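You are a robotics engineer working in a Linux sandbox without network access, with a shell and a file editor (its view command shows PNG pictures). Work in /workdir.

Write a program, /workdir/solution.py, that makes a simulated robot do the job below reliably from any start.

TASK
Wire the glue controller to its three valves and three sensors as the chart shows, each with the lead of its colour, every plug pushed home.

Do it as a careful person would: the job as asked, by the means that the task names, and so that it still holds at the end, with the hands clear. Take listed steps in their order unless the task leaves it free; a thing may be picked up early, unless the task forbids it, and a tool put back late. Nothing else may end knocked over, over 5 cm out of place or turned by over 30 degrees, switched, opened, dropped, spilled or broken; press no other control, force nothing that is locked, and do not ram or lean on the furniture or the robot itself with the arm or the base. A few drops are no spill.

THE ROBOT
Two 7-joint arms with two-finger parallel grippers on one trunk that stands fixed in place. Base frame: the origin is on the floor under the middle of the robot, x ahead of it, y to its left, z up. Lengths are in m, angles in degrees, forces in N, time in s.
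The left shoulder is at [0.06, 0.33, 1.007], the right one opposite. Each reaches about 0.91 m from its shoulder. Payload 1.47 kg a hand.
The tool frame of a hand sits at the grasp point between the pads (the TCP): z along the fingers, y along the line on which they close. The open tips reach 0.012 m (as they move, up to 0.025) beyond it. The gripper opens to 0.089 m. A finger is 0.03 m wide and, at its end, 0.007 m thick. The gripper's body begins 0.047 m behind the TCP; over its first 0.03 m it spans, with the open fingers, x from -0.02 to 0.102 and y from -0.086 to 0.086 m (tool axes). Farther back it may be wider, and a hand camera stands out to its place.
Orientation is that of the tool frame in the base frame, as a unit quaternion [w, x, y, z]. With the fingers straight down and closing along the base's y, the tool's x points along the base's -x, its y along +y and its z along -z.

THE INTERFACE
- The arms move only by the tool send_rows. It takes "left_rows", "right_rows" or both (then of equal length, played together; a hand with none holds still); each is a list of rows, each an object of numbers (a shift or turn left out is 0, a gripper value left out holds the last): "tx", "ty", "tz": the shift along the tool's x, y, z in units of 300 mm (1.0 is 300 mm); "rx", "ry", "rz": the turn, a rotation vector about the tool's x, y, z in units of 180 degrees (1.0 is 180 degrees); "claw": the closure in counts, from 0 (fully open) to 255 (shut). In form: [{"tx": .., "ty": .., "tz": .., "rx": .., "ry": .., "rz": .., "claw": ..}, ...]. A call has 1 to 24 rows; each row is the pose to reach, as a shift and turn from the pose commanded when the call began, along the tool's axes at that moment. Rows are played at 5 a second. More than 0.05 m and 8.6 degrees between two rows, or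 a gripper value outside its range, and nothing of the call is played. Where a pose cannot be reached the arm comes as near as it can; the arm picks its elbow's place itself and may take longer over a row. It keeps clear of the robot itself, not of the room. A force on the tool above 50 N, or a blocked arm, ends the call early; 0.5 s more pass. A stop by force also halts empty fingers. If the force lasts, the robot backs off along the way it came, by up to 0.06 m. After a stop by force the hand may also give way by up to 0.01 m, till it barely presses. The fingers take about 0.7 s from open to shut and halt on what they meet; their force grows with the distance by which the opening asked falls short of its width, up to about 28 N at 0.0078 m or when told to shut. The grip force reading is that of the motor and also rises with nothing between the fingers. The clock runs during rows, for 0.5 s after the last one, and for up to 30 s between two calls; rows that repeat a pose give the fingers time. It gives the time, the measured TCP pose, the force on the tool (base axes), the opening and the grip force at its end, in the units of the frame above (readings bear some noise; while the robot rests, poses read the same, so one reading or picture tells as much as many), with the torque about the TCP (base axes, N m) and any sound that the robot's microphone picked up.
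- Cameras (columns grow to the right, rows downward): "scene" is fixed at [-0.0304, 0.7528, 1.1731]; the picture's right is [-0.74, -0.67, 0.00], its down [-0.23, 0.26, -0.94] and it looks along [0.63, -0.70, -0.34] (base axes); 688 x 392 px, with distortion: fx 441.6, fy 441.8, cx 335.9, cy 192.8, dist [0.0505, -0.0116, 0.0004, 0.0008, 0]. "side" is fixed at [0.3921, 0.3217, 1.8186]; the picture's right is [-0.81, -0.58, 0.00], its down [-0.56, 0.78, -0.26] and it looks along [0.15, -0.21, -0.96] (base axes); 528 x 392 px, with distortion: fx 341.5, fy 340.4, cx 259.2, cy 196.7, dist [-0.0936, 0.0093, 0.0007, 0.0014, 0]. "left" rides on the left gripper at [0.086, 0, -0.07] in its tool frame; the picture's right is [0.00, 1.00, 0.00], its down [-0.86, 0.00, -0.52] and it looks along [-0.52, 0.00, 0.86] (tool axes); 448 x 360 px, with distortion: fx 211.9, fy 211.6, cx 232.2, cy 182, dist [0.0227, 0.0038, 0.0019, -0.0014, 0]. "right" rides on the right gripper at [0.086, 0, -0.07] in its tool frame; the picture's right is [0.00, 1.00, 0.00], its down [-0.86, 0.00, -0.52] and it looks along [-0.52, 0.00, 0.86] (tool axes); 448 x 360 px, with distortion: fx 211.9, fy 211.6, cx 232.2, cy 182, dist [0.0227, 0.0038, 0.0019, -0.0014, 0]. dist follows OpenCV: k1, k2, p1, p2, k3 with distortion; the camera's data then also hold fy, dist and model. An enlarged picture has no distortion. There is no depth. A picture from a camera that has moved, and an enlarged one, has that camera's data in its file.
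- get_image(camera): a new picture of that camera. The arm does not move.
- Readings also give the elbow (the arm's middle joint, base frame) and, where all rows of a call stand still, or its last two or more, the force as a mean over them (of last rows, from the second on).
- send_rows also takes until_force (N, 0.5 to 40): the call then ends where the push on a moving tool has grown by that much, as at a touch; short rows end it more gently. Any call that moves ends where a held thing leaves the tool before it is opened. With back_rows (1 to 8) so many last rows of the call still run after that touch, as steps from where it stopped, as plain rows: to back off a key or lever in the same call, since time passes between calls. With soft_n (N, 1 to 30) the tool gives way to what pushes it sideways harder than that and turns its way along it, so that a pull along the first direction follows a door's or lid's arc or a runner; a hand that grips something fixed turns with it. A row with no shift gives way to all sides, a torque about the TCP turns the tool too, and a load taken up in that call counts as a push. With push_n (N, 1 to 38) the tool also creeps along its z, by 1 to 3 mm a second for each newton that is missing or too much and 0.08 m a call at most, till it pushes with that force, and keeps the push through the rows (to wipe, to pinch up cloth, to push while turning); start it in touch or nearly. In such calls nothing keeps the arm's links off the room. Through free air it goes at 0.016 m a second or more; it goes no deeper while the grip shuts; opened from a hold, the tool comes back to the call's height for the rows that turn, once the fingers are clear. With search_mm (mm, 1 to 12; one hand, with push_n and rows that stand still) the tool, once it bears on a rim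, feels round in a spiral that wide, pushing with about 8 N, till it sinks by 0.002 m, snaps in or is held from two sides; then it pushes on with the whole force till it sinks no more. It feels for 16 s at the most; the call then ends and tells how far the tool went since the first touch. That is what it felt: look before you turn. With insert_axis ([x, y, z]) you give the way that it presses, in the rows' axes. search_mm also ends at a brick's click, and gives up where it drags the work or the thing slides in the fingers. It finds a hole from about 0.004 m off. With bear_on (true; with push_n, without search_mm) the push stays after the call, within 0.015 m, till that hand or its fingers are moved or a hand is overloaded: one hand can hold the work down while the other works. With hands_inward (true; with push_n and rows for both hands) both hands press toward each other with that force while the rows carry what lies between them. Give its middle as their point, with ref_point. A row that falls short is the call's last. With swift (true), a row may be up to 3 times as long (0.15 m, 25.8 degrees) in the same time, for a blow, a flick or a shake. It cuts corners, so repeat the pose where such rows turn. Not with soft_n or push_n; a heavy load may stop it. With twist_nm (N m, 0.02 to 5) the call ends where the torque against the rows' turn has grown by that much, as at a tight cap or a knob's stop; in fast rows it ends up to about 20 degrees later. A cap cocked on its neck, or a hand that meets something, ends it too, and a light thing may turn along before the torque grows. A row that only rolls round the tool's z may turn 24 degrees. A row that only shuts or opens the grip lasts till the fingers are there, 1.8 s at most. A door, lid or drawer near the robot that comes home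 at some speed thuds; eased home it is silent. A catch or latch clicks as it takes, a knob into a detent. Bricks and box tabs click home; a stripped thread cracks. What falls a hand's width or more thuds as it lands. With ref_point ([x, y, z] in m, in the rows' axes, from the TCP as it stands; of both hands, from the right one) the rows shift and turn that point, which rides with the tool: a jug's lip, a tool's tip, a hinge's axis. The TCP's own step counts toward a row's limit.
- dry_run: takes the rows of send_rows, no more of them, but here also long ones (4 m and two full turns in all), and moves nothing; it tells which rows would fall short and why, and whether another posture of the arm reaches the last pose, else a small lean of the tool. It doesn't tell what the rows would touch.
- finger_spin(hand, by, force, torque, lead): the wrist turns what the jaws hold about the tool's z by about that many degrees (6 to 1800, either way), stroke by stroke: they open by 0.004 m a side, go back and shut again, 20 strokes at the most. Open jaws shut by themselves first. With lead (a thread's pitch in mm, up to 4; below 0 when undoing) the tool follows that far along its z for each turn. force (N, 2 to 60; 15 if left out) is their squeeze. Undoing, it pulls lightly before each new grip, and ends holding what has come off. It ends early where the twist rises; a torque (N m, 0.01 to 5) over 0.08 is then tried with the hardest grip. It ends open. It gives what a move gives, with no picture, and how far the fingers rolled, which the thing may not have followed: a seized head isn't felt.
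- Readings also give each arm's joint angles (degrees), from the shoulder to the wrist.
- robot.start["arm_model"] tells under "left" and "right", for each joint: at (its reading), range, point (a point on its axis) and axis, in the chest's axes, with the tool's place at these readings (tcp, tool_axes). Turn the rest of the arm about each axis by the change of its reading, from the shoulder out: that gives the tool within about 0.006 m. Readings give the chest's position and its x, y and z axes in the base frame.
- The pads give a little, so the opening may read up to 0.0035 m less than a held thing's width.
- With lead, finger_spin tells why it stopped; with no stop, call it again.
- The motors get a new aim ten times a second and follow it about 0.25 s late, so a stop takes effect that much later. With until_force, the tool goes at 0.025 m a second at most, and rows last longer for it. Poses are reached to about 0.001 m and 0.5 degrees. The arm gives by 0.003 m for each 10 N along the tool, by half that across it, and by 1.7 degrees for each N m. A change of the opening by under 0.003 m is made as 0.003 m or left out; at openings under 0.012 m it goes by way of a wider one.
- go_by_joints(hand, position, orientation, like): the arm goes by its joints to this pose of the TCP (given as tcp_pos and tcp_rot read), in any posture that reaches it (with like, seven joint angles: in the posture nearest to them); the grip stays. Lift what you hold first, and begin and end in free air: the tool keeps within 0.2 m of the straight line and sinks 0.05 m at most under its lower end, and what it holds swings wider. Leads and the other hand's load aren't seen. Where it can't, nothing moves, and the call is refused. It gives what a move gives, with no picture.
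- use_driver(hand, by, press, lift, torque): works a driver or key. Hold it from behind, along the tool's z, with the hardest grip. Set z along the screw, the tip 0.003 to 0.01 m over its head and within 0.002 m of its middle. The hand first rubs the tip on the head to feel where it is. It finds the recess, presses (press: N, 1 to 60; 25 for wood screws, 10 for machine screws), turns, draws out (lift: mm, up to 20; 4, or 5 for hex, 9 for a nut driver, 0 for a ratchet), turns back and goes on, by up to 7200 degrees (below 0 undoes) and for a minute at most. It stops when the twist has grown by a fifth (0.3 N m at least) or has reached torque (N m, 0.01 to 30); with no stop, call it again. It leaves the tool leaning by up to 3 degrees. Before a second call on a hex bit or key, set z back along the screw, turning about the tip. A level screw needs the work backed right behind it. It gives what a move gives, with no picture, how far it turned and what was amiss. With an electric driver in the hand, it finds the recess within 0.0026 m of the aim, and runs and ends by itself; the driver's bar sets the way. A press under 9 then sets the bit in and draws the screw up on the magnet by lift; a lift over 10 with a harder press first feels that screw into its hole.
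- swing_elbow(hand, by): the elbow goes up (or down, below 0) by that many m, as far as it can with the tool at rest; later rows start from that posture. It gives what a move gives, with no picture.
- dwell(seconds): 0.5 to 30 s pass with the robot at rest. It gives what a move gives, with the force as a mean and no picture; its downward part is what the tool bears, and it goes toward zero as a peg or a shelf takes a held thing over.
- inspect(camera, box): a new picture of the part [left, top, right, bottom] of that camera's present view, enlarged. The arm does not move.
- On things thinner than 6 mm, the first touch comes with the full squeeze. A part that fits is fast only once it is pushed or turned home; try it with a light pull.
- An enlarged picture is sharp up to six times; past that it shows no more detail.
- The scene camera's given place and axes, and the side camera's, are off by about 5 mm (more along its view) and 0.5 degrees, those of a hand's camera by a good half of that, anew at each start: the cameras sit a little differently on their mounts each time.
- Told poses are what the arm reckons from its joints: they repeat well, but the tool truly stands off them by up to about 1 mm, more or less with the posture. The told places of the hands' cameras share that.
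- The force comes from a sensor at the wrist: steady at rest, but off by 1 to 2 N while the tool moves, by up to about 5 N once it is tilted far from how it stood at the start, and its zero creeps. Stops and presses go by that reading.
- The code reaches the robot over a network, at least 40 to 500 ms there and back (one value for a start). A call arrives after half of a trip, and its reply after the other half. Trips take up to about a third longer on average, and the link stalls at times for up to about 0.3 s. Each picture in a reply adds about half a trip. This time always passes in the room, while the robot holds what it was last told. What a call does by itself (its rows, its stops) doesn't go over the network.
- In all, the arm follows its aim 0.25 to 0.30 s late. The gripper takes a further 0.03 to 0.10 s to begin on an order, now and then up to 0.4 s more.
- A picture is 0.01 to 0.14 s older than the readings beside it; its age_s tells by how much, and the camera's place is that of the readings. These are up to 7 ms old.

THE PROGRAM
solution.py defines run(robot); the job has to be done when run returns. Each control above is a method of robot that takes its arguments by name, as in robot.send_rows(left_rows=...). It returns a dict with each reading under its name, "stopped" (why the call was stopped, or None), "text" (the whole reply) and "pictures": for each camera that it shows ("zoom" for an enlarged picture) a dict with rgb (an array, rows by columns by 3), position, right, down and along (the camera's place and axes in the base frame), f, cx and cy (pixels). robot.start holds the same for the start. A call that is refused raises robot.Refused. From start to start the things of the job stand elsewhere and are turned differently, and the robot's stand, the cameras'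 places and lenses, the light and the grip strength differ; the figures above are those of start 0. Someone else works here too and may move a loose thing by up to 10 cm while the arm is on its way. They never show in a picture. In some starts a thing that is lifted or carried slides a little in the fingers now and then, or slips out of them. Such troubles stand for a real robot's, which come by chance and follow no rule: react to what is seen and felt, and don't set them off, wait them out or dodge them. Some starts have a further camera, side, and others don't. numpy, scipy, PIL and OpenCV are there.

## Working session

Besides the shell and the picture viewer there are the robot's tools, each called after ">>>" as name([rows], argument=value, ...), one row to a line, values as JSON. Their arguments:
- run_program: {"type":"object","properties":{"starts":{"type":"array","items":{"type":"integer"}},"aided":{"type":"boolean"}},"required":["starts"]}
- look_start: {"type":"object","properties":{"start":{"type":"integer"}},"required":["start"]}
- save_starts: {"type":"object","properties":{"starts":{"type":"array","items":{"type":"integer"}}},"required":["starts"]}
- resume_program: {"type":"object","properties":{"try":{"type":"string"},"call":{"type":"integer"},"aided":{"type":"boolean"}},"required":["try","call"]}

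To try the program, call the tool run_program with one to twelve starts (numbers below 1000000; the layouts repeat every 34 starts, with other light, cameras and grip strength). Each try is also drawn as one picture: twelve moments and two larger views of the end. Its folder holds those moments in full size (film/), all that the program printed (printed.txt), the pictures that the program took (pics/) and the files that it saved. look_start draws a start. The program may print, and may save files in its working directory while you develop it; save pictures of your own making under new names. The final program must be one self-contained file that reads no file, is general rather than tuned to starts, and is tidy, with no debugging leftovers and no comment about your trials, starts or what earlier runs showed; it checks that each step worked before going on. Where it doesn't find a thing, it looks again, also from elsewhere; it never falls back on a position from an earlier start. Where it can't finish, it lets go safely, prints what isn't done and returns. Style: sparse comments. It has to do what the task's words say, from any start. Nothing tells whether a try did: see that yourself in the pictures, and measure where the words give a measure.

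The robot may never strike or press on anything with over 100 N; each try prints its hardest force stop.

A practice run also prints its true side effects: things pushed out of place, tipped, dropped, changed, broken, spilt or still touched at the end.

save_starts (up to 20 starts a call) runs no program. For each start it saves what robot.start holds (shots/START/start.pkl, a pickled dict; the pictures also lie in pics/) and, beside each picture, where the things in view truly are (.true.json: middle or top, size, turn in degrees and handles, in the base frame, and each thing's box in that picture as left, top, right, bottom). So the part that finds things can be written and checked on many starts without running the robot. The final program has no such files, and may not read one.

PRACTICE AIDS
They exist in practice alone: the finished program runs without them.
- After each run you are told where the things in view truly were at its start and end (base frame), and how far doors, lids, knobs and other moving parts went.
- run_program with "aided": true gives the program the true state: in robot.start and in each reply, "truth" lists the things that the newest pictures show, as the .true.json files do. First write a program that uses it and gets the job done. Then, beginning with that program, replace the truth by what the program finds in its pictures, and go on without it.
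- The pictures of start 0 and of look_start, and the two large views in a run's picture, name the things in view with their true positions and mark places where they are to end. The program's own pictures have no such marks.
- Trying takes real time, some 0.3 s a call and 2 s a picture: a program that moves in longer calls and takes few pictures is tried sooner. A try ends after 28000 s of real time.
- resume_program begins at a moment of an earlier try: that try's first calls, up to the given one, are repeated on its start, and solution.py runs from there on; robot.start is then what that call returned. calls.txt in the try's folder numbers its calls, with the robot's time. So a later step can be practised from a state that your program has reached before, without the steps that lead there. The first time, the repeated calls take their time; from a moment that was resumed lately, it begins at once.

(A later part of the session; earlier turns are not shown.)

```bash
cd /workdir; cat src/b_rig.py src/c_plugs.py; cat dev/dbg.py; cat dev/resume.py dev/lg.sh
```

```text
class Rig:
    """The row of sockets. Its axes: out from the faces toward the robot, along to the left, up from the table."""

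    def __init__(self, origin, yaw):
        self.origin, self.yaw = np.array(origin, float), yaw
        self.along = dict(PATTERN)
        self.table = origin[2] - SOCKET_HEIGHT

    def at(self, out, along, up=0.):
        out, along, up = (np.asarray(a, float)[..., None] for a in (out, along, up))
        foot = np.r_[self.origin[:2], self.table]
        return foot - out * direction(self.yaw) + along * direction(self.yaw + 90) + up * UP

    def local(self, points):
        d = points - np.r_[self.origin[:2], self.table]
        return np.stack([-d @ direction(self.yaw), d @ direction(self.yaw + 90), d[..., 2]], -1)

    def socket(self, name):
        return self.origin + self.along[name] * direction(self.yaw + 90)

    def solid(self, filled):
        """Points on the rig, the chart and the plugs that are in."""
        blocks = [(-.12, 0, -.137, .137, .11), (-.12, 0, -.41, .41, .01), (-.14, -.13, -.2, .2, .4)]
        for name, along in self.along.items():
            if 'port' not in name:
                blocks += [(-.04, 0, along - .023, along + .023, .082), (-.06, -.008, along - .028, along + .028, .125),
                           (-.025, -.015, along - .005, along + .005, .155)]
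        points = [self.at(out, self.along[name], SOCKET_HEIGHT + up)
                  for name in filled for out in (.01, .02, .03, .04) for up in (-.007, .007)]
        for back, front, right, left, top in blocks:
            along = np.linspace(right, left, int((left - right) / .012) + 2)[:, None]
            points += list(self.at(front, along, np.linspace(0, top, int(top / .012) + 2)).reshape(-1, 3))
            points += list(self.at(np.linspace(back, front, 5), along, top).reshape(-1, 3))
        return np.array(points)

    def pose(self, out, along, up, heading=0., pitch=PITCH, roll=0.):
        return np.r_[self.at(out, along, up), self.yaw + heading, pitch, roll]


def find_rig(views):
    """Finds the row of light rings with dark middles."""
    step, best = .002, (0.,)
    y, x = np.mgrid[-.7:.7:step, .45:.95:step]
    for z in (.775, .79, .805):
        grid, score = np.dstack([x, y, np.full_like(x, z)]), 0
        for view in views:
            ring = np.min([view.sample(view.gray, grid + [0, .0072 * np.cos(a), .0072 * np.sin(a)])
                           for a in np.arange(6) * np.pi / 3], 0)
            hole = view.sample(view.gray, grid)
            score = np.maximum(score, np.nan_to_num((ring - hole) / (ring + hole + 20)).clip(0, .4))
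        score = cv2.GaussianBlur(cv2.dilate(score, np.ones((5, 5), np.uint8)), (0, 0), 2)
        for yaw in np.arange(-15, 15.1, .5):
            shifts = np.round(-np.outer(list(PATTERN.values()), direction(yaw + 90)[1::-1]) / step).astype(int)
            total = sum(np.roll(score, shift, (0, 1)) for shift in shifts)
            k = np.unravel_index(np.argmax(total), total.shape)
            best = max(best, (float(total[k]), x[k], y[k], z, yaw))
    return Rig(best[1:4], best[4]) if best[0] > 1.2 else None


def locate_socket(view, guess, yaw, reach, least=.85):
    """The point of the face plane on which an empty socket shows, or None."""
    step, half = .00025, 32
    k = np.arange(-half - int(reach / step), half + int(reach / step) + 1) * step
    points = guess + k[None, :, None] * direction(yaw + 90) + k[:, None, None] * UP
    patch = view.sample(view.gray, points)
    if np.isnan(patch).any():
        return None
    r = np.hypot(*np.mgrid[-half:half + 1, -half:half + 1]) * step
    window = (r <= half * step).astype(np.float32)
    model = np.clip((r - .0045) / .002, -.5, .5).astype(np.float32)
    model = (model - model[window > 0].mean()) * window
    match, mean, square = (cv2.matchTemplate(a, b, cv2.TM_CCORR) for a, b in
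                           ((patch, model / np.linalg.norm(model)), (patch, window), (patch * patch, window)))
    match /= np.sqrt(np.maximum(square - mean * mean / window.sum(), 0) + 25 * window.sum())
    j, i = np.unravel_index(np.argmax(match), match.shape)
    if match[j, i] < least or min(i, j) == 0 or max(i, j) == len(match) - 1:
        return None
    return points[j + half, i + half]


def calibrate(rig, views, table=None):
    """Adjusts the rig and both camera mounts to the sockets seen; gives the mounts and the sockets seen."""
    names, nominal = list(PATTERN), np.array(list(PATTERN.values()))
    spread = np.r_[np.tile([.003] * 3 + [.005] * 3, 2), [.0007 if 'port' in n else .004 for n in names]]

    def apply(x):
        rig.origin, rig.yaw, rig.along = x[:3], np.degrees(x[3]), dict(zip(names, nominal + x[16:]))
        mounts = {'left': x[4:10], 'right': x[10:16]}
        for view in views:
            view.remount(mounts[view.hand])
        return mounts

    def misfit(x):
        apply(x)
        errors = [(view.project(rig.socket(name)) - uv) * weight for view, name, uv, weight in seen]
        height = [] if table is None else [(x[2] - table - SOCKET_HEIGHT) / .0001]
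        return np.concatenate(errors + [x[4:] / spread, height])

    x = np.r_[rig.origin, np.radians(rig.yaw), np.zeros(24)]
    for reach in (.014, .006):
        apply(x)
        found = [(v, n, locate_socket(v, rig.socket(n), rig.yaw, reach)) for v in views for n in names]
        seen = [(v, n, v.project(p), 1 / (v.focal * .0005 / np.linalg.norm(p - v.position) + .2))
                for v, n, p in found if p is not None]
        x = least_squares(misfit, x, loss='soft_l1', x_scale=.003).x
    rig.table = x[2] - SOCKET_HEIGHT
    return apply(x), {name for _, name, _, _ in seen}


def ramp(x, low, high):
    return np.clip((x - low) / (high - low), 0, 1).astype(np.float32)


def disc(size):
    return cv2.getStructuringElement(cv2.MORPH_ELLIPSE, (size, size))


def table_tint(views, rig):
    out, along = np.mgrid[.03:.27:.005, -.45:.45:.005]
    pixels = np.concatenate([view.sample(view.rgb, rig.at(out, along)).reshape(-1, 3) for view in views])
    return np.median(pixels[pixels.min(1) > 40], 0)


def classify(view, tint, table):
    """Gives the view soft masks of the six lead colours, and of bare metal."""
    log = np.log((view.rgb + 8) / (tint + 8))
    red_green = cv2.GaussianBlur(log[..., 0] - log[..., 1], (0, 0), .7)
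    yellow_blue = cv2.GaussianBlur(log[..., :2].mean(2) - log[..., 2], (0, 0), .7)
    light = log.mean(2)
    strength, hue = np.hypot(red_green, yellow_blue), np.degrees(np.arctan2(yellow_blue, red_green))
    hues = (('red', 25, .25), ('yellow', 87, .25 + .5 * excess(-light, .4)), ('green', 180, .18), ('blue', 240, .5))
    masks = {colour: ramp(strength, low, low + .33) * ramp(np.abs(wrap(hue - middle)), 33, 21) for colour, middle, low in hues}
    plain = 1 - np.max(list(masks.values()), 0)
    bare = np.where((plain > .7) & (light > -.75), light, 0)
    scale = view.focal[0] / (view.position[2] - table)
    light -= cv2.medianBlur(np.uint8(np.clip(bare * 100 + 128, 0, 255)), min(int(.025 * scale) * 2 + 1, 151)) / 100 - 1.28
    masks['white'] = ramp(light, .14, .34) * plain
    dark = (-light - np.clip(yellow_blue, -.3, .1)) * ramp(plain, 0, .5)
    outlined = cv2.morphologyEx(ramp(dark, .5, .95), cv2.MORPH_CLOSE, disc(int(.007 * scale) * 2 + 1))
    masks['black'] = np.maximum(ramp(dark, .5, .95), outlined * ramp(dark, .1, .3) * ramp(-yellow_blue, .06, .14))
    view.masks, view.metal, view.plain = masks, ramp(light, -.25, .3) * plain, float(tint.mean())
    return view


def probes(gap):
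    """Points in and around a plug's outline, in mm: along, across, toward the camera, body side or not,
    then the weights of the colour, black and metal masks."""
    rows = []

    def edge(s, t, up, normal, channel, weight, square=0):
        for side in (1, -1) if t else (1,):
            for sign in (1, -1):
                shift = -sign * gap * np.array(normal)
                rows.append([s + shift[0], side * (t + shift[1]), up, square, *np.eye(3)[channel] * weight * sign])

    for s in (-13, -8, -3, 2):
        edge(s, 7.5, 0, (0, 1), 0, .030, 1)
    for s in (-25, -22):
        edge(s, 8.4 + .2 * s, 0, (0, 1), 0, .030)
    edge(-16.4, 6.4, 0, (-.7, .7), 0, .030, 1)
    for s in (21, 23, 25):
        edge(s, 3.9, 0, (0, 1), 1, .035)
    for t in (0, 1.5):
        edge(27, t, 0, (1, 0), 1, .030)
    rows += [[s, t, 7.5, 0, .02, 0, 0] for s in (-11, -4, 3) for t in (-3, 3)]
    rows += [[s, t, 7, 0, 0, -.03, .025] for s in (11.5, 13.5) for t in (-2, 0, 2)]
    return np.array(rows)


def probe(view, image, poses, points):
    """The weighted sum of an image at the probe points of plugs at poses [x, y, z, heading, tilt]."""
    axis = direction(poses[:, 3], poses[:, 4])
    across = unit(np.cross(axis, view.position - poses[:, :3]))
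    toward = np.cross(across, axis)
    lean = np.abs(across[:, 2:])
    t = points[:, 1] + np.sign(points[:, 1]) * points[:, 3] * 5 * (lean + np.sqrt(1 - lean ** 2) - 1)
    where = poses[:, None, :3] + 1e-3 * (points[:, :1] * axis[:, None] + t[..., None] * across[:, None]
                                         + points[:, 2:3] * toward[:, None])
    return (np.nan_to_num(view.sample(image, where)).reshape(*t.shape, -1) * points[:, 4:]).sum((1, 2))


def plug_score(view, colour, gap):
    """A function that rates plug poses by the view: about 1 for a true one."""
    image, points = np.dstack([view.masks[colour], view.masks['black'], view.metal]), probes(gap)
    return lambda poses: probe(view, image, poses, points)


def nose_score(view, pose, gap):
    """The same for the dark nose alone, by its contrast; pose tells from which side it is seen."""
    ahead = (view.position - pose[:3]) @ direction(*pose[3:]) * 1e3
    edges = [(s, side * 3.9, 0, 0, side) for s in np.arange(19, 25.6, .5) for side in (1, -1)]
    for t in np.arange(-2, 2.1, .5):
        edges.append((27, t, np.sqrt(2.9 ** 2 - t * t) * np.sign(27 - ahead), 1, 0))
        edges.append((17, t, np.sqrt((3.9 if ahead > 17 else 7.2) ** 2 - t * t), -.5, 0))
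    points = np.array([[s + sign * gap * np.sign(ds), t + sign * gap * dt, up, 0, sign * abs(ds + dt) / len(edges)]
                       for s, t, up, ds, dt in edges for sign in (1, -1)])
    image = np.minimum(view.gray, 1.2 * view.plain) / view.plain
    return lambda poses: probe(view, image, poses, points)


def climb(score, start, spread, rounds=10, count=120):
    """Cross-entropy search for the highest score near start."""
    random, mean, root = np.random.default_rng(0), np.array(start, float), np.diag(spread)
    for _ in range(rounds):
        tries = mean + random.standard_normal((count, len(root))) @ root
        tries[0] = mean
        best = tries[np.argsort(-score(tries))[:count // 6]]
        _, size, axes = np.linalg.svd(np.r_[(best - mean) * np.sqrt(.8 / len(best)), root * .3], full_matrices=False)
        mean, root = best.mean(0), size[:, None] * axes
    return float(score(mean[None])[0]), mean


def find_plugs(view, colour, rig, lift=0., least=.6):
    """Plugs of a colour lying in front of the rig, as (score, pose)."""
    out, along = np.mgrid[.004:TABLE_OUT + .02:.0015, -TABLE_ALONG:TABLE_ALONG:.0015]
    grid = rig.at(out, along, .0075 + lift)
    mask = np.nan_to_num(view.sample(view.masks[colour], grid))
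    solid = cv2.GaussianBlur(ramp(mask, 0, .6), (0, 0), 3) - .8 * cv2.blur(mask, (31, 31))
    heading, shift, side = (a.ravel() for a in np.mgrid[0:360:12., -.003:.0131:.004, -.003:.0031:.003])
    offsets = shift[:, None] * direction(heading) + side[:, None] * direction(heading + 90)
    score, found = plug_score(view, colour, 2.), []
    for _ in range(50):
        j, i = np.unravel_index(np.argmax(solid), solid.shape)
        if solid[j, i] < .42:
            break
        cv2.circle(solid, (int(i), int(j)), 6, 0, -1)
        poses = np.c_[grid[j, i] + offsets, heading, 0 * heading]
        scores = score(poses)
        if scores.max() > least - .15:
            found.append(climb(score, poses[scores.argmax()], [.002, .002, 0, 6, 0], 5, 60))
    return [(score, pose) for score, pose in found if score > least and rig.local(pose[:3])[0] > .008]


def distinct(found):
    kept = []
    for score, pose in sorted(found, key=lambda f: -f[0]):
        gaps = [(pose[:3] - p[:3]) @ direction(p[3] + np.array([0, 90])).T / [.03, .012] for _, p in kept]
        if all(np.linalg.norm(gap) > 1 for gap in gaps):
            kept.append((score, pose))
    return kept


class Clutter:
    """The table seen from above. Its layers, by colour: that lead (masks) and its plugs (bodies), the other leads (thin)
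    and their plugs (thick), and the distance in mm to them (space). Shade and shine within halo mm of a plug are its own."""
    STEP = .001

    def __init__(self, views, rig, box=((0, TABLE_OUT), (-TABLE_ALONG, TABLE_ALONG)), halo=9):
        self.rig, self.low = rig, np.array(box)[:, 0]
        out, along = np.mgrid[box[0][0]:box[0][1]:self.STEP, box[1][0]:box[1][1]:self.STEP]
        grid = rig.at(out, along, .004)
        labels, steepest = np.zeros(out.shape, np.uint8), np.zeros(out.shape)
        for view in views:
            masks = np.array([np.full_like(view.gray, .5)] + [view.masks[colour] for colour in CHART])
            uv = view.project(grid).astype(np.float32)
            seen = cv2.remap(np.uint8(masks.argmax(0) + 1), uv[..., 0], uv[..., 1], cv2.INTER_NEAREST)
            steep = unit(view.position - grid)[..., 2] * (seen > 0)
            labels = np.where(steep > steepest, seen, labels)
            steepest = np.maximum(steep, steepest)
        labels[(out > TABLE_OUT - .008) | (np.abs(along) > TABLE_ALONG - .015)] = 1
        self.masks = {colour: self.opened(labels == k + 2, 3) for k, colour in enumerate(CHART)}
        self.bodies = {colour: self.opened(mask, 9) for colour, mask in self.masks.items()}
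        self.thin, self.thick, self.space = {}, {}, {}
        for colour in CHART:
            own = cv2.dilate(self.bodies[colour], disc(2 * halo + 1))
            self.thin[colour], self.thick[colour] = (
                np.max([masks[c] > own * (c in ('black', 'white')) for c in CHART if c != colour], 0)
                for masks in (self.masks, self.bodies))
            self.space[colour] = cv2.distanceTransform(np.uint8((labels > 0) & ~self.thin[colour]), cv2.DIST_L2, 3)

    @staticmethod
    def opened(mask, size):
        return cv2.morphologyEx(np.uint8(mask), cv2.MORPH_OPEN, disc(size))

    def cells(self, points):
        return np.round((self.rig.local(points)[..., :2] - self.low) / self.STEP).astype(int)

    def read(self, layer, points):
        k = self.cells(points)
        inside = ((k >= 0) & (k < layer.shape)).all(-1)
        return np.where(inside, layer[k[..., 0] * inside, k[..., 1] * inside], 0)

    def area(self, layer, plug, along, across):
        """Square mm of the layer in a strip on each side of a plug; the limits are in mm from its middle."""
        s, t = np.mgrid[along[0]:along[1], across[0]:across[1]] * 1e-3
        points = plug[:3] + s[..., None] * direction(plug[3])
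        return float(sum(self.read(layer, points + t[..., None] * direction(plug[3] + turn)).sum() for turn in (90, -90)))

    def cables(self, colour, spacing):
        """Points on the straight, bare stretches of a cable, as poses with either of its two headings."""
        mask = self.masks[colour]
        depth = cv2.distanceTransform(mask, cv2.DIST_L2, 3)
        u, v = np.gradient(cv2.GaussianBlur(np.float32(mask), (0, 0), 2))
        a, b, total = (cv2.GaussianBlur(g, (0, 0), 5) for g in (u * u - v * v, 2 * u * v, u * u + v * v))
        ridge = (depth > 1.2) & (depth >= cv2.dilate(depth, np.ones((3, 3)))) & (cv2.dilate(depth, np.ones((11, 11))) < 4.5)
        cells = np.argwhere(ridge & (np.hypot(a, b) > .75 * total))
        cells = cells[np.unique(cells // spacing, axis=0, return_index=True)[1]]
        heading = self.rig.yaw + 90 - np.degrees(np.arctan2(b, a)[tuple(cells.T)]) / 2
        return posed(self.rig.at(*(self.low + cells * self.STEP).T, .0075), heading, 0)

    def run_length(self, colour, plugs):
        """For each place on a cable, how far it is along the cable to the nearest of its plugs."""
        bridged = cv2.dilate(self.masks[colour], np.ones((9, 9)))
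        length, reached = np.full(bridged.shape, np.inf), np.zeros_like(bridged)
        for plug in plugs:
            cv2.circle(reached, self.cells(plug[:3])[::-1].tolist(), 3, 1, -1)
        for k in range(1, 56):
            reached = cv2.dilate(reached, disc(9)) & bridged
            length[(reached > 0) & np.isinf(length)] = k * .0042
        return length




import pickle, os
np.set_printoptions(suppress=True, precision=4, linewidth=200)
LOG = open('log.txt', 'w')
STATE = {'n': 0, 'truth': [], 'clock': 0, 'calls': 0}
def dbg(*a):
    print('[%d %.0f]' % (STATE['calls'], STATE['clock']), *[('%.4f' % x if isinstance(x, float) else x) for x in a], file=LOG, flush=True)
def dbg_move(arms, paths, k):
    r = arms.reply
    for h, path in paths.items():
        q = path[k:k + 24][-1]; e = (arms.measured(h) - q) * [1e3, 1e3, 1e3, 1, 1, 1]
        dbg('   mv', h[0], q.round(3).tolist(), 'err', e.round(1).tolist() if np.abs(e).max() > 1.6 else '', 'F', r[h + '_force'], 'w', r[h + '_grip_width'], np.round(r[h + '_joint angles']).astype(int).tolist(), (r['stopped'] or '')[:90], r.get('heard') or '')
def true_near(colour, p):
    T = [t for t in STATE['truth'] if t['name'] == colour + ' plug']
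    if not T: return 'no truth'
    t = min(T, key=lambda t: np.linalg.norm(np.array(t['centre']) - p[:3]))
    return 'true-est %s tilt %d' % (((np.array(t['centre']) - p[:3]) * 1e3).round(1).tolist(), t['tilt'] - 90)
def dbg_plug(job, tag, colour, p):
    dbg(tag, job.rig.local(p[:3]), p[3:].round(1), true_near(colour, p))
def keep(name, job, views, **more):
    STATE['n'] += 1
    pickle.dump(dict(pics=[(v.raw, v.hand) for v in views], rig=(job.rig.origin, job.rig.yaw, job.rig.along, job.arms.mounts), tints=job.tints, filled=set(job.plan.filled), truth=STATE['truth'], **more), open('%03d_%s.pkl' % (STATE['calls'], name), 'wb'))
def dbg_survey(job, views):
    keep('map', job, views, plugs=job.plan.plugs)
    dbg('MAP', ' '.join('%s:%s' % (c[:3], ','.join('(%.0f %.0f %.0f)' % (*job.rig.local(p[:3])[:2] * 1e3, wrap(p[3])) for p in P)) for c, P in job.plan.plugs.items()))
def dbg_sight(job, step, views, plug, expected, socket, seen, fits):
    keep('sight', job, views, plug=plug, expected=expected, socket=step.socket, colour=step.colour)
    dbg('sight est-exp', ((plug - expected) * [1e3, 1e3, 1e3, 1, 1]).round(1), 'tilt %.1f' % plug[4], 'socket', ((socket - job.rig.socket(step.socket)) * 1e3).round(1), [s is not None for s in seen], np.round(fits, 2), true_near(step.colour, plug))
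def loc(job, p):
    return '-' if p is None else '(%.0f %.0f %.0f)' % (*job.rig.local(p[:3])[:2] * 1e3, p[3])
def gname(g):
    return None if g is None else 'sh%d li%g ro%g op%d%s' % (g.shift, g.lift, g.roll, g.opening, ' rough' * g.rough)
LIMIT = 99
def dbg_step(job, s):
    STATE['steps'] = STATE.get('steps', 0) + 1
    if STATE['steps'] > LIMIT: raise SystemError('step limit')
    dbg('STEP', s.colour, s.hand, 'cost %.1f' % s.cost, loc(job, s.spot), gname(s.grip), 'beyond %.2f%s' % (s.beyond, ' back' * int(s.backward)), '->', s.socket or loc(job, s.goal), 'landing', loc(job, s.landing))
def dbg_grip(job, step, view, cost, grip, spot):
    keep('hover', job, [view], spot=spot, colour=step.colour)
    dbg('grip %.1f' % cost, gname(grip), loc(job, spot))
def dbg_hang(job, step, tag, across):
    if across is None or not HANG_PICS: return
    r = job.arms.robot.get_image(camera='scene'); pose = job.arms.measured(step.hand)
    T = [(np.array(t['centre']) - pose[:3]) for t in STATE['truth'] if t['name'] == step.colour + ' plug']
    dbg('hang', tag, 'pitch %.0f' % pose[4], [(np.array([d @ direction(pose[3]), d @ direction(pose[3] + 90), d[2]]) * 1e3).round().tolist() for d in T])
def dbg_tops(job):
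    views = []
    for a in (.063, .29):
        if a < .1:
            for h, side in SIDE.items():
                job.arms.move({h: job.rig.pose(.075, side * a, .16), OTHER[h]: job.plan.parking(OTHER[h])}, opening=.03)
                views.append(job.arms.look_at(h, job.rig.at([[-.01], [.05]], side * a + np.array([-.06, .06]), .052).reshape(-1, 3)))
        else:
            job.arms.move({h: job.rig.pose(.075, side * a, .16) for h, side in SIDE.items()})
            views += [job.arms.look_at(h, job.rig.at([[-.01], [.05]], side * a + np.array([-.1, .1]), .052).reshape(-1, 3)) for h, side in SIDE.items()]
    keep('tops', job, views)
HANG_PICS = False
_view_init = View.__init__
def _init(self, picture, hand):
    _view_init(self, picture, hand); self.raw = picture
View.__init__ = _init
class Spy:
    def __init__(s, robot): s._r = robot
    def __getattr__(s, name):
        a = getattr(s._r, name)
        if name in ('start', 'Refused'): return a
        def f(**k):
            r = a(**k); STATE['calls'] += 1
            if r.get('truth'): STATE['truth'] = r['truth']
            if 'clock' in r: STATE['clock'] = r['clock']
            return r
        return f
_run = run
def run(robot):
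    try: _run(Spy(robot))
    except Exception:
        import traceback; dbg(traceback.format_exc()); print(traceback.format_exc()[-600:])
"""resume.py map.pkl [extra.py] : builds solution.py so that it goes on from that survey"""
import sys, pickle, subprocess
import numpy as np
d = pickle.load(open(sys.argv[1], 'rb')); o, yaw, along, m = d['rig']
code = f'''
def _find_rig(self):
    self.rig = Rig({o.tolist()}, {float(yaw)}); self.rig.along = { {k: float(v) for k, v in along.items()} }
    self.arms.mounts = {{h: np.array(v) for h, v in { {k: v.tolist() for k, v in m.items()} }.items()}}
    self.plan = Planner(self.arms, self.rig); self.plan.filled = set({sorted(d['filled'])})
    return True
Job.find_rig = _find_rig
Job.feel_table = lambda self: None
_arms_init = Arms.__init__
def _ainit(self, robot):
    pics = {{}}
    for h in SIDE:
        r = robot.get_image(camera=h); pics[h] = r['pictures'][h]
    robot.start = dict(robot.send_rows(left_rows=[{{'tx': 0}}]), pictures=pics)
    robot.start.setdefault('chest position', [0, 0, 1.0069])
    _arms_init(self, robot)
    for h in SIDE: self.aim[h] = self.measured(h, 0)
    self.cameras = {{h: (View(pics[h], h), self.aim[h]) for h in SIDE}}
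Arms.__init__ = _ainit
'''
if len(sys.argv) > 2: code += open(sys.argv[2]).read()
open('/tmp/resume_extra.py', 'w').write(code)
subprocess.run(['/workdir/dev/build.sh', '/tmp/resume_extra.py'])
#!/bin/bash
for r in "$@"; do echo; echo "== $r"; grep -v '   mv\|   push\|   press\|unwound\|MAP\|sight\|hover [0-9]\|closed\|grip [0-4]\.\|touch\|rig ' $r/log.txt | grep '^\[' | sed 's/ sh0 li0 ro0 op29//; s/ beyond 0.00//; s/ landing -//; s/STEP //; s/cost //' | cut -c1-130 | awk '/PUSH/ && /home/ {printf " +"; next} {printf "\n%s",$0}'; done
```

```bash
cd /workdir; awk -v a=225 -v b=300 '{n=substr($1,2)+0} n>=a && n<=b' runs/021_start13/log.txt | cut -c1-260; ls runs | tail -20
```

```text
[225 435]    mv r [0.649, -0.24, 0.816, 0.17, 28.675, 0.0] err [-2.5, -0.6, -0.5, 0.3, -0.2, -0.1] F [-6.5, 0.4, 1.8] w 0.0150 [-10, 26, 15, 120, -53, 9, 53]  
[225 435]    push 3.4 mm [-6.7  0.3  2. ] 1.0000 
[226 436]    mv r [0.651, -0.239, 0.817, 0.17, 28.675, 0.0] err [-3.9, -0.6, -1.0, 0.3, -0.3, -0.1] F [-6.1, 0.5, 0.8] w 0.0150 [-10, 26, 15, 120, -53, 10, 52]  
[226 436]    push 4.0 mm [-6.3  0.4  1. ] 1.0000 
[227 437]    mv r [0.653, -0.239, 0.817, 0.17, 28.675, 0.0] err [-4.7, -0.7, -1.0, 0.4, -0.4, -0.1] F [-9.4, 0.1, 2.1] w 0.0150 [-10, 26, 16, 120, -52, 10, 52]  
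[227 437]    push 5.1 mm [-9.6  0.   2.3] 1.0000 
[228 438]    mv r [0.655, -0.239, 0.818, 0.17, 28.675, 0.0] err [-6.2, -0.6, -1.7, 0.2, -0.5, -0.2] F [-12.8, -0.8, 3.6] w 0.0150 [-10, 26, 16, 120, -52, 10, 51]  
[228 438]    push 5.6 mm [-13.   -0.9   3.8] 1.0000 
[229 439]    mv r [0.657, -0.24, 0.819, 0.17, 28.675, 0.0] err [-7.3, -0.4, -2.5, 0.2, -0.8, -0.2] F [-15.3, -0.8, 3.4] w 0.0150 [-11, 27, 16, 120, -51, 11, 51]  
[229 439]    push 6.4 mm [-15.5  -0.9   3.6] 1.0000 
[230 440]    mv r [0.659, -0.24, 0.82, 0.17, 28.675, 0.0] err [-5.6, -0.1, -3.8, 0.3, -0.7, -0.1] F [-9.1, 0.4, -0.1] w 0.0150 [-11, 27, 17, 119, -51, 11, 50]  snap
[230 440]    push 10.1 mm [-9.3  0.3  0.1] 1.0000 snap
[231 441]    mv r [0.656, -0.24, 0.82, 0.17, 28.675, 0.0] err [-2.8, -0.2, -3.9, 0.3, -0.5, -0.1] F [-3.9, 0.8, -2.5] w 0.0150 [-10, 27, 16, 119, -51, 10, 51]  
[231 441] PUSH photo eye home
[232 443]    mv r [0.656, -0.24, 0.82, 0.17, 28.675, 0.0] err [-2.8, -0.2, -3.8, 0.2, -0.5, 0.0] F [-0.2, 0.3, -0.2] w 0.0252 [-11, 27, 16, 119, -51, 10, 50]  
[233 444]    mv r [0.631, -0.24, 0.87, 0.17, 28.675, 0.0] err [2.8, -0.8, 3.2, 0.2, -0.1, 0.1] F [0.0, 0.2, -0.1] w 0.0252 [-18, 17, 26, 125, -40, 14, 41]  
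[234 447]    mv l [0.436, 0.229, 1.04, 0.17, 22.0, 0.0] err  F [0.5, -0.2, -0.3] w 0.0889 [53, -39, -28, 141, -33, 57, 42]  
[234 447]    mv r [0.437, -0.291, 1.04, 0.17, 22.0, 0.0] err  F [-0.3, 0.3, -0.4] w 0.0889 [-17, -40, 20, 145, 16, 51, -6]  
[235 448]    unwound left [15.2, -33.9, 2.5, 142.7, -6.4, 50.2, 20.8] [-0.0001 -0.0001 -0.0006 -0.0795  0.0132 -0.1343] None
[236 450]    unwound right [12.9, -36.8, -4.8, 144.7, -7.9, 50.4, 12.3] [-0.0001  0.      0.0002 -0.0575  0.1477 -0.022 ] None
[240 450] MAP yel:(186 197 -68),(233 180 -71) gre:(48 257 -83),(97 251 -82) bla:(216 1 -64),(171 23 -65)
[241 450] STEP green left cost 0.8 (97 251 -82) sh0 li0 ro0 op29 beyond 0.00 -> port 4 landing (100 -280 -81)
[242 455]    mv l [0.515, 0.281, 0.845, -82.181, 30.0, 0.0] err  F [0.2, 0.0, 0.8] w 0.0287 [56, 20, -65, 129, 60, 61, -129]  
[242 455]    mv r [0.3, -0.53, 1.07, 0.0, 20.0, 0.0] err  F [-0.2, 0.2, -0.2] w 0.0287 [0, -57, -32, 142, -20, 72, -20]  
[244 457]    mv l [0.573, 0.288, 0.845, -82.715, 30.0, 0.0] err  F [0.5, 0.3, 0.6] w 0.0287 [44, 31, -57, 115, 63, 68, -129]  
[244 457]    mv r [0.3, -0.53, 1.07, 0.0, 20.0, 0.0] err  F [-0.1, 0.0, -0.3] w 0.0287 [0, -57, -32, 142, -20, 72, -20]  
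[245 457] hover 0.99 [0.0992 0.25   0.0091] [-82.6   1.4] true-est [2.3, 0.7, -1.3] tilt 0
[245 457] grip 0.0 sh0 li0 ro0 op29 (99 250 -83)
[246 459]    mv l [0.58, 0.232, 0.793, -82.648, 30.0, 0.0] err  F [0.1, 0.3, 0.8] w 0.0287 [46, 37, -50, 115, 72, 62, -130]  
[247 460]    mv l [0.58, 0.232, 0.771, -82.648, 30.0, 0.0] err  F [0.8, 0.3, 0.7] w 0.0287 [44, 40, -49, 114, 75, 62, -132]  
[248 461]    mv l [0.58, 0.232, 0.771, -82.648, 30.0, 0.0] err  F [0.9, 0.4, 1.6] w 0.0150 [45, 40, -49, 114, 75, 62, -132]  
[248 461] closed 0.0150 short -0.0003 False
[249 481]    mv l [0.632, 0.216, 1.245, -11.25, 34.666, 0.0] err  F [1.2, 0.2, -1.0] w 0.0150 [90, 29, -105, 85, 42, 70, -23]  
[250 487]    mv l [0.588, -0.297, 1.252, -48.947, 81.553, 0.0] err  F [2.2, 1.0, 0.1] w 0.0150 [84, 51, -63, 58, 96, 17, -53]  
[251 489]    mv l [0.585, -0.335, 1.253, -51.718, 85.0, 0.0] err  F [1.9, 1.1, 0.2] w 0.0150 [77, 58, -60, 44, 97, 16, -49]  
[252 494]    mv l [0.567, -0.052, 0.879, 0.17, 30.0, 0.0] err  F [0.7, -0.5, -0.9] w 0.0150 [38, 52, 20, 59, 134, -57, -110]  
[253 496]    mv l [0.587, -0.052, 0.815, 0.17, 30.0, 0.0] err  F [0.7, -0.6, -0.4] w 0.0150 [39, 60, 16, 55, 134, -52, -110]  
[254 498]    mv r [0.523, -0.342, 0.89, 0.17, 30.0, 30.0] err  F [-0.2, -0.3, 0.0] w 0.0287 [71, -30, -80, 149, 21, 12, -26]  
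[255 499]    mv l [0.587, -0.052, 0.815, 0.17, 30.0, 0.0] err  F [0.8, -0.4, -0.6] w 0.0150 [39, 60, 16, 55, 134, -52, -110]  
[257 499] sight est-exp [-0.4 -1.9  0.  -0.  -2.5] tilt -2.4 socket [-0.1 -1.3  0. ] [True, True] [0.67 0.42] true-est [-0.2, 1.4, -1.1] tilt -1
[258 501]    mv l [0.638, -0.051, 0.816, 0.17, 29.82, 0.0] err [-19.8, 1.1, -1.6, -0.1, 0.3, 0.1] F [0.8, -0.6, -0.7] w 0.0150 [39, 77, 24, 23, 131, -63, -124]  
[259 503]    mv l [0.646, -0.051, 0.816, 0.17, 29.82, 0.0] err [-25.7, 2.8, -1.8, -0.2, -0.0, -0.2] F [0.6, -0.4, -0.7] w 0.0150 [38, 76, 27, 26, 129, -63, -123]  
[259 503]    push -21.7 mm [-0.2  0.2  0. ] 1.0000 
[260 504]    mv l [0.648, -0.051, 0.816, 0.17, 29.82, 0.0] err [-26.9, 3.3, -1.9, -0.1, -0.2, -0.3] F [1.2, -0.1, -0.8] w 0.0150 [36, 76, 36, 28, 120, -64, -120]  
[260 504]    push -20.9 mm [ 0.4  0.5 -0.1] 1.0000 
[261 505]    mv l [0.65, -0.051, 0.816, 0.17, 29.82, 0.0] err [-28.3, 4.4, -2.9, 0.2, 0.1, 0.1] F [1.1, -0.9, -1.0] w 0.0150 [35, 77, 42, 26, 113, -66, -120]  
[261 505]    push -20.2 mm [ 0.3 -0.3 -0.3] 1.0000 
[262 506]    mv l [0.652, -0.051, 0.816, 0.17, 29.82, 0.0] err [-29.5, 3.9, -2.6, 0.1, 0.3, 0.1] F [1.4, -0.6, -0.8] w 0.0150 [35, 77, 42, 26, 113, -66, -120]  
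[262 506]    push -19.3 mm [ 0.6  0.  -0.1] 1.0000 
[263 507]    mv l [0.654, -0.051, 0.816, 0.17, 29.82, 0.0] err [-30.9, 5.2, -1.8, 0.1, 0.3, 0.1] F [0.9, -0.5, -0.6] w 0.0150 [31, 78, 57, 32, 98, -69, -116]  
[263 507]    push -18.7 mm [0.1 0.1 0.1] 1.0000 
[264 508]    mv l [0.656, -0.051, 0.816, 0.17, 29.82, 0.0] err [-33.0, 5.1, -2.0, 0.1, 0.3, 0.1] F [1.1, -0.5, -0.7] w 0.0150 [31, 78, 56, 32, 98, -69, -116]  
[264 508]    push -18.8 mm [0.3 0.1 0. ] 1.0000 
[265 509]    mv l [0.658, -0.051, 0.816, 0.17, 29.82, 0.0] err [-33.8, 5.7, -3.2, 0.1, 0.3, 0.1] F [1.3, -0.3, -0.6] w 0.0150 [32, 79, 57, 30, 98, -69, -117]  
[265 509]    push -17.6 mm [0.5 0.3 0.1] 1.0000 
[266 511]    mv l [0.66, -0.051, 0.816, 0.17, 29.82, 0.0] err [-34.0, 5.8, -2.5, 0.1, 0.4, 0.1] F [0.7, -0.5, -0.8] w 0.0150 [32, 80, 60, 28, 94, -70, -118]  
[266 511]    push -15.8 mm [-0.1  0.1 -0.1] 1.0000 
[267 512]    mv l [0.662, -0.051, 0.816, 0.17, 29.82, 0.0] err [-36.1, 5.7, -2.4, 0.1, 0.4, -0.1] F [0.9, -0.6, -0.7] w 0.0150 [32, 80, 60, 28, 94, -70, -118]  
[267 512]    push -15.9 mm [0.1 0.  0. ] 1.0000 
[268 513]    mv l [0.664, -0.051, 0.816, 0.17, 29.82, 0.0] err [-37.2, 7.8, -3.5, 0.1, 0.3, 0.1] F [0.9, -0.6, -0.7] w 0.0150 [32, 80, 61, 27, 94, -70, -118]  
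[268 513]    push -15.0 mm [0.1 0.  0. ] 1.0000 
[269 514]    mv l [0.666, -0.051, 0.816, 0.17, 29.82, 0.0] err [-39.2, 7.7, -3.4, 0.1, 0.3, 0.1] F [0.9, -0.7, -0.8] w 0.0150 [32, 80, 61, 27, 94, -70, -118]  
[269 514]    push -15.0 mm [ 0.1 -0.1 -0.1] 1.0000 
[270 515]    mv l [0.668, -0.051, 0.816, 0.17, 29.82, 0.0] err [-40.8, 8.5, -3.8, 0.1, 0.3, 0.1] F [1.1, -0.6, -0.9] w 0.0150 [31, 80, 62, 30, 92, -70, -117]  
[270 515]    push -14.6 mm [ 0.3  0.  -0.2] 1.0000 
[271 517]    mv l [0.67, -0.051, 0.816, 0.17, 29.82, 0.0] err [-42.1, 10.2, -4.9, 0.1, 0.3, 0.1] F [1.2, -0.6, -0.8] w 0.0150 [34, 83, 63, 20, 92, -70, -122]  
[271 517]    push -13.9 mm [ 0.4  0.  -0.1] 1.0000 
[272 518]    mv l [0.672, -0.051, 0.816, 0.17, 29.82, 0.0] err [-44.0, 10.2, -4.6, 0.1, 0.3, -0.1] F [1.2, -0.6, -0.7] w 0.0150 [34, 82, 63, 20, 92, -70, -122]  
[272 518]    push -13.8 mm [0.4 0.  0. ] 1.0000 
[273 519]    mv l [0.674, -0.051, 0.816, 0.17, 29.82, 0.0] err [-44.3, 11.4, -4.6, 0.1, 0.3, 0.1] F [1.5, -0.7, -0.6] w 0.0150 [30, 81, 64, 29, 91, -70, -118]  
[273 519]    push -12.1 mm [ 0.7 -0.1  0.1] 1.0000 
[274 520]    mv l [0.676, -0.051, 0.816, 0.17, 29.82, 0.0] err [-46.4, 11.3, -4.6, 0.1, 0.3, 0.1] F [1.5, -0.8, -0.7] w 0.0150 [30, 81, 64, 29, 91, -70, -118]  
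[274 520]    push -12.2 mm [ 0.7 -0.2  0. ] 1.0000 
[275 521]    mv l [0.678, -0.051, 0.816, 0.17, 29.82, 0.0] err [-47.3, 12.3, -5.3, 0.1, 0.3, 0.1] F [0.8, -0.9, -1.0] w 0.0150 [30, 80, 64, 30, 90, -70, -117]  
[275 521]    push -11.1 mm [ 0.  -0.3 -0.3] 1.0000 
[276 522]    mv l [0.68, -0.051, 0.816, 0.17, 29.82, 0.0] err [-49.0, 12.6, -5.3, -0.1, 0.4, -0.0] F [0.9, -0.5, -0.8] w 0.0150 [29, 80, 64, 32, 90, -70, -116]  
[276 522]    push -10.8 mm [ 0.1  0.1 -0.1] 1.0000 
[277 523]    mv l [0.682, -0.051, 0.816, 0.17, 29.82, 0.0] err [-49.9, 13.2, -5.6, 0.1, 0.3, 0.1] F [0.7, -0.4, -0.8] w 0.0150 [30, 81, 64, 30, 90, -70, -118]  
[277 523]    push -9.7 mm [-0.1  0.2 -0.1] 1.0000 
[278 525]    mv l [0.684, -0.051, 0.816, 0.17, 29.82, 0.0] err [-51.0, 13.5, -5.4, 0.1, 0.4, -0.1] F [1.1, -0.5, -0.9] w 0.0150 [31, 82, 64, 26, 91, -70, -120]  
[278 525]    push -8.7 mm [ 0.3  0.1 -0.2] 1.0000 
[279 528]    mv l [0.638, -0.051, 0.816, 0.17, 29.82, 0.0] err [-49.3, 12.6, -5.4, 0.1, 0.3, -0.1] F [1.0, -0.6, -1.0] w 0.0150 [18, 71, 62, 65, 89, -69, -95]  
[279 528] PUSH port 4 rim
[280 530]    mv l [0.587, -0.052, 0.815, 0.17, 30.0, 0.0] err [-48.3, 12.6, -5.5, 0.1, 0.3, -0.1] F [1.4, -0.2, -0.6] w 0.0150 [15, 65, 62, 83, 88, -69, -82]  
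[281 548]    mv l [0.632, 0.216, 1.245, -11.25, 34.666, 0.0] err [-20.0, -48.2, -69.9, 2.1, -0.6, 0.0] F [1.0, -0.8, -0.9] w 0.0150 [7, 48, 82, 24, 102, -93, -158]  
[282 550]    mv l [0.586, -0.027, 1.253, -34.147, 44.192, 0.0] err [21.0, 174.5, -69.9, 22.3, -8.7, -0.1] F [0.9, -0.6, -0.4] w 0.0150 [6, 49, 90, 28, 96, -94, -156]  
[283 552]    mv l [0.562, -0.254, 0.969, -54.46, 33.041, 0.0] err [33.9, 325.3, 219.2, 32.5, 6.9, -0.0] F [1.0, -0.1, -0.4] w 0.0150 [8, 50, 96, 35, 93, -89, -155]  
[284 553]    mv l [0.596, 0.071, 0.771, -21.952, 30.0, 0.0] err [-0.3, 1.2, 416.1, 0.1, 9.2, -0.1] F [1.2, -0.5, -0.6] w 0.0150 [15, 50, 93, 24, 92, -91, -161]  
[285 554]    mv l [0.596, 0.072, 1.187, -21.811, 39.173, -0.073] err  F [1.2, -0.6, -0.4] w 0.0252 [15, 50, 93, 24, 92, -91, -161]  thud, thud
[286 558]    mv l [0.596, 0.071, 0.861, -21.952, 30.0, 0.0] err  F [0.9, -0.7, -0.2] w 0.0252 [-17, 66, 82, 97, 86, -64, -116]  
018_start4
018_start5
018_start6
018_start7
018_start8
018_start9
019_start7
020_start0
020_start10
020_start11
020_start12
020_start7
020_start9
021_start12
021_start13
021_start14
021_start15
021_start16
021_start9
022_start13
```

```bash
cd /workdir; cat > /tmp/flips.py <<'EOF'
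import re, glob, sys
for f in sorted(glob.glob('runs/0[12]*_start*/log.txt')):
    flips=[]; last={'l':1,'r':1}; steep=0; lands=0; prev={}
    for line in open(f):
        m = re.match(r'\[(\d+) \d+\]    mv (\w) \[(.*?)\].*w [\d.]+ \[(.*?)\]', line)
        if 'STEP' in line and 'landing (' in line: lands+=1
        if not m: continue
        pose=[float(x) for x in m[3].split(',')]; j=[int(x) for x in m[4].split(',')]
        h=m[2]
        if pose[4]>60 and prev.get(h,[0]*6)[4]<=60: steep+=1
        if j[5]<-20 and last[h]>=-20: flips.append((int(m[1]),h,[round(x,2) for x in prev.get(h,[])],[round(x,2) for x in pose],j[5]))
        last[h]=j[5]; prev[h]=pose
    if f>'runs/017': 
        print(f, 'lands',lands,'steep',steep)
        for x in flips: print('    ',x)
EOF
python3 /tmp/flips.py
```

```text
runs/017_start0/log.txt lands 3 steep 0
runs/017_start1/log.txt lands 3 steep 0
     (21, 'l', [0.44, 0.22, 0.78, -0.1, 30.0, 0.0], [0.44, 0.22, 0.76, -0.1, 30.0, 0.0], -22)
     (23, 'r', [0.34, -0.29, 1.04, -0.1, 22.0, 0.0], [0.44, -0.3, 0.78, -0.1, 30.0, 0.0], -26)
runs/017_start2/log.txt lands 2 steep 1
     (21, 'l', [0.53, 0.38, 0.78, 0.04, 30.0, 0.0], [0.53, 0.38, 0.76, 0.04, 30.0, 0.0], -23)
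runs/017_start3/log.txt lands 3 steep 0
     (23, 'r', [0.34, -0.34, 1.04, 0.1, 22.0, 0.0], [0.44, -0.34, 0.78, 0.1, 30.0, 0.0], -25)
runs/018_start0/log.txt lands 15 steep 1
runs/018_start3/log.txt lands 7 steep 0
     (23, 'r', [0.34, -0.34, 1.04, 0.1, 22.0, 0.0], [0.44, -0.34, 0.78, 0.1, 30.0, 0.0], -24)
runs/018_start4/log.txt lands 11 steep 2
     (20, 'l', [0.39, 0.28, 1.04, -0.03, 22.0, 0.0], [0.42, 0.37, 0.78, -0.03, 30.0, 0.0], -27)
     (23, 'r', [0.39, -0.24, 1.04, -0.03, 22.0, 0.0], [0.42, -0.29, 0.78, -0.03, 30.0, 0.0], -28)
     (244, 'r', [0.47, 0.02, 0.89, -0.05, 30.0, 30.0], [0.39, -0.24, 1.04, -0.05, 22.0, 0.0], -70)
runs/018_start5/log.txt lands 8 steep 0
     (20, 'l', [0.34, 0.28, 1.04, 0.03, 22.0, 0.0], [0.48, 0.24, 0.78, 0.03, 30.0, 0.0], -21)
     (24, 'r', [0.45, -0.23, 0.78, 0.03, 30.0, 0.0], [0.45, -0.23, 0.76, 0.03, 30.0, 0.0], -24)
     (499, 'l', [0.43, 0.11, 0.79, -17.01, 30.0, 0.0], [0.43, 0.11, 0.77, -17.01, 30.0, 0.0], -21)
runs/018_start6/log.txt lands 9 steep 2
     (24, 'r', [0.55, -0.28, 0.78, 0.19, 30.0, 0.0], [0.55, -0.28, 0.76, 0.19, 30.0, 0.0], -21)
runs/018_start7/log.txt lands 12 steep 0
runs/018_start8/log.txt lands 10 steep 3
runs/018_start9/log.txt lands 10 steep 1
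runs/019_start7/log.txt lands 1 steep 0
runs/020_start0/log.txt lands 8 steep 2
runs/020_start10/log.txt lands 12 steep 2
     (20, 'l', [0.34, 0.28, 1.04, -0.01, 22.0, 0.0], [0.48, 0.29, 0.78, -0.01, 30.0, 0.0], -26)
     (196, 'l', [0.46, 0.48, 0.79, 35.17, 30.0, 0.0], [0.46, 0.48, 0.77, 35.17, 30.0, 0.0], -22)
     (528, 'r', [0.49, -0.3, 0.79, 14.14, 30.0, 0.0], [0.49, -0.3, 0.77, 14.14, 30.0, 0.0], -23)
     (532, 'r', [0.48, -0.3, 0.82, 14.11, 29.87, -0.14], [0.48, -0.3, 0.77, 14.11, 30.0, 0.0], -24)
runs/020_start11/log.txt lands 14 steep 0
     (23, 'r', [0.39, -0.34, 1.04, -0.02, 22.0, 0.0], [0.46, -0.33, 0.78, -0.02, 30.0, 0.0], -23)
     (152, 'r', [0.47, 0.0, 0.89, -0.03, 30.0, 30.0], [0.39, -0.34, 1.04, -0.03, 22.0, 0.0], -80)
runs/020_start12/log.txt lands 16 steep 1
     (24, 'r', [0.39, -0.39, 1.04, -0.14, 22.0, 0.0], [0.51, -0.38, 0.78, -0.14, 30.0, 0.0], -27)
runs/020_start7/log.txt lands 12 steep 0
     (24, 'r', [0.54, -0.33, 0.78, 0.02, 30.0, 0.0], [0.54, -0.33, 0.76, 0.02, 30.0, 0.0], -21)
runs/020_start9/log.txt lands 35 steep 0
runs/021_start12/log.txt lands 6 steep 1
     (24, 'r', [0.39, -0.39, 1.04, -0.14, 22.0, 0.0], [0.51, -0.38, 0.78, -0.14, 30.0, 0.0], -29)
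runs/021_start13/log.txt lands 5 steep 2
     (252, 'l', [0.58, -0.34, 1.25, -51.72, 85.0, 0.0], [0.57, -0.05, 0.88, 0.17, 30.0, 0.0], -57)
runs/021_start14/log.txt lands 7 steep 1
     (23, 'r', [0.44, -0.34, 1.04, 0.06, 22.0, 0.0], [0.51, -0.32, 0.78, 0.06, 30.0, 0.0], -21)
runs/021_start15/log.txt lands 6 steep 1
     (23, 'r', [0.39, -0.29, 1.04, -0.06, 22.0, 0.0], [0.48, -0.28, 0.78, -0.06, 30.0, 0.0], -24)
runs/021_start16/log.txt lands 6 steep 1
runs/021_start9/log.txt lands 7 steep 1
     (245, 'r', [0.47, 0.02, 0.89, -0.03, 30.0, 30.0], [0.39, -0.24, 1.04, -0.03, 22.0, 0.0], -71)
runs/022_start13/log.txt lands 0 steep 0
     (0, 'l', [], [0.66, -0.05, 0.81, 0.17, 30.13, 0.19], -62)
```

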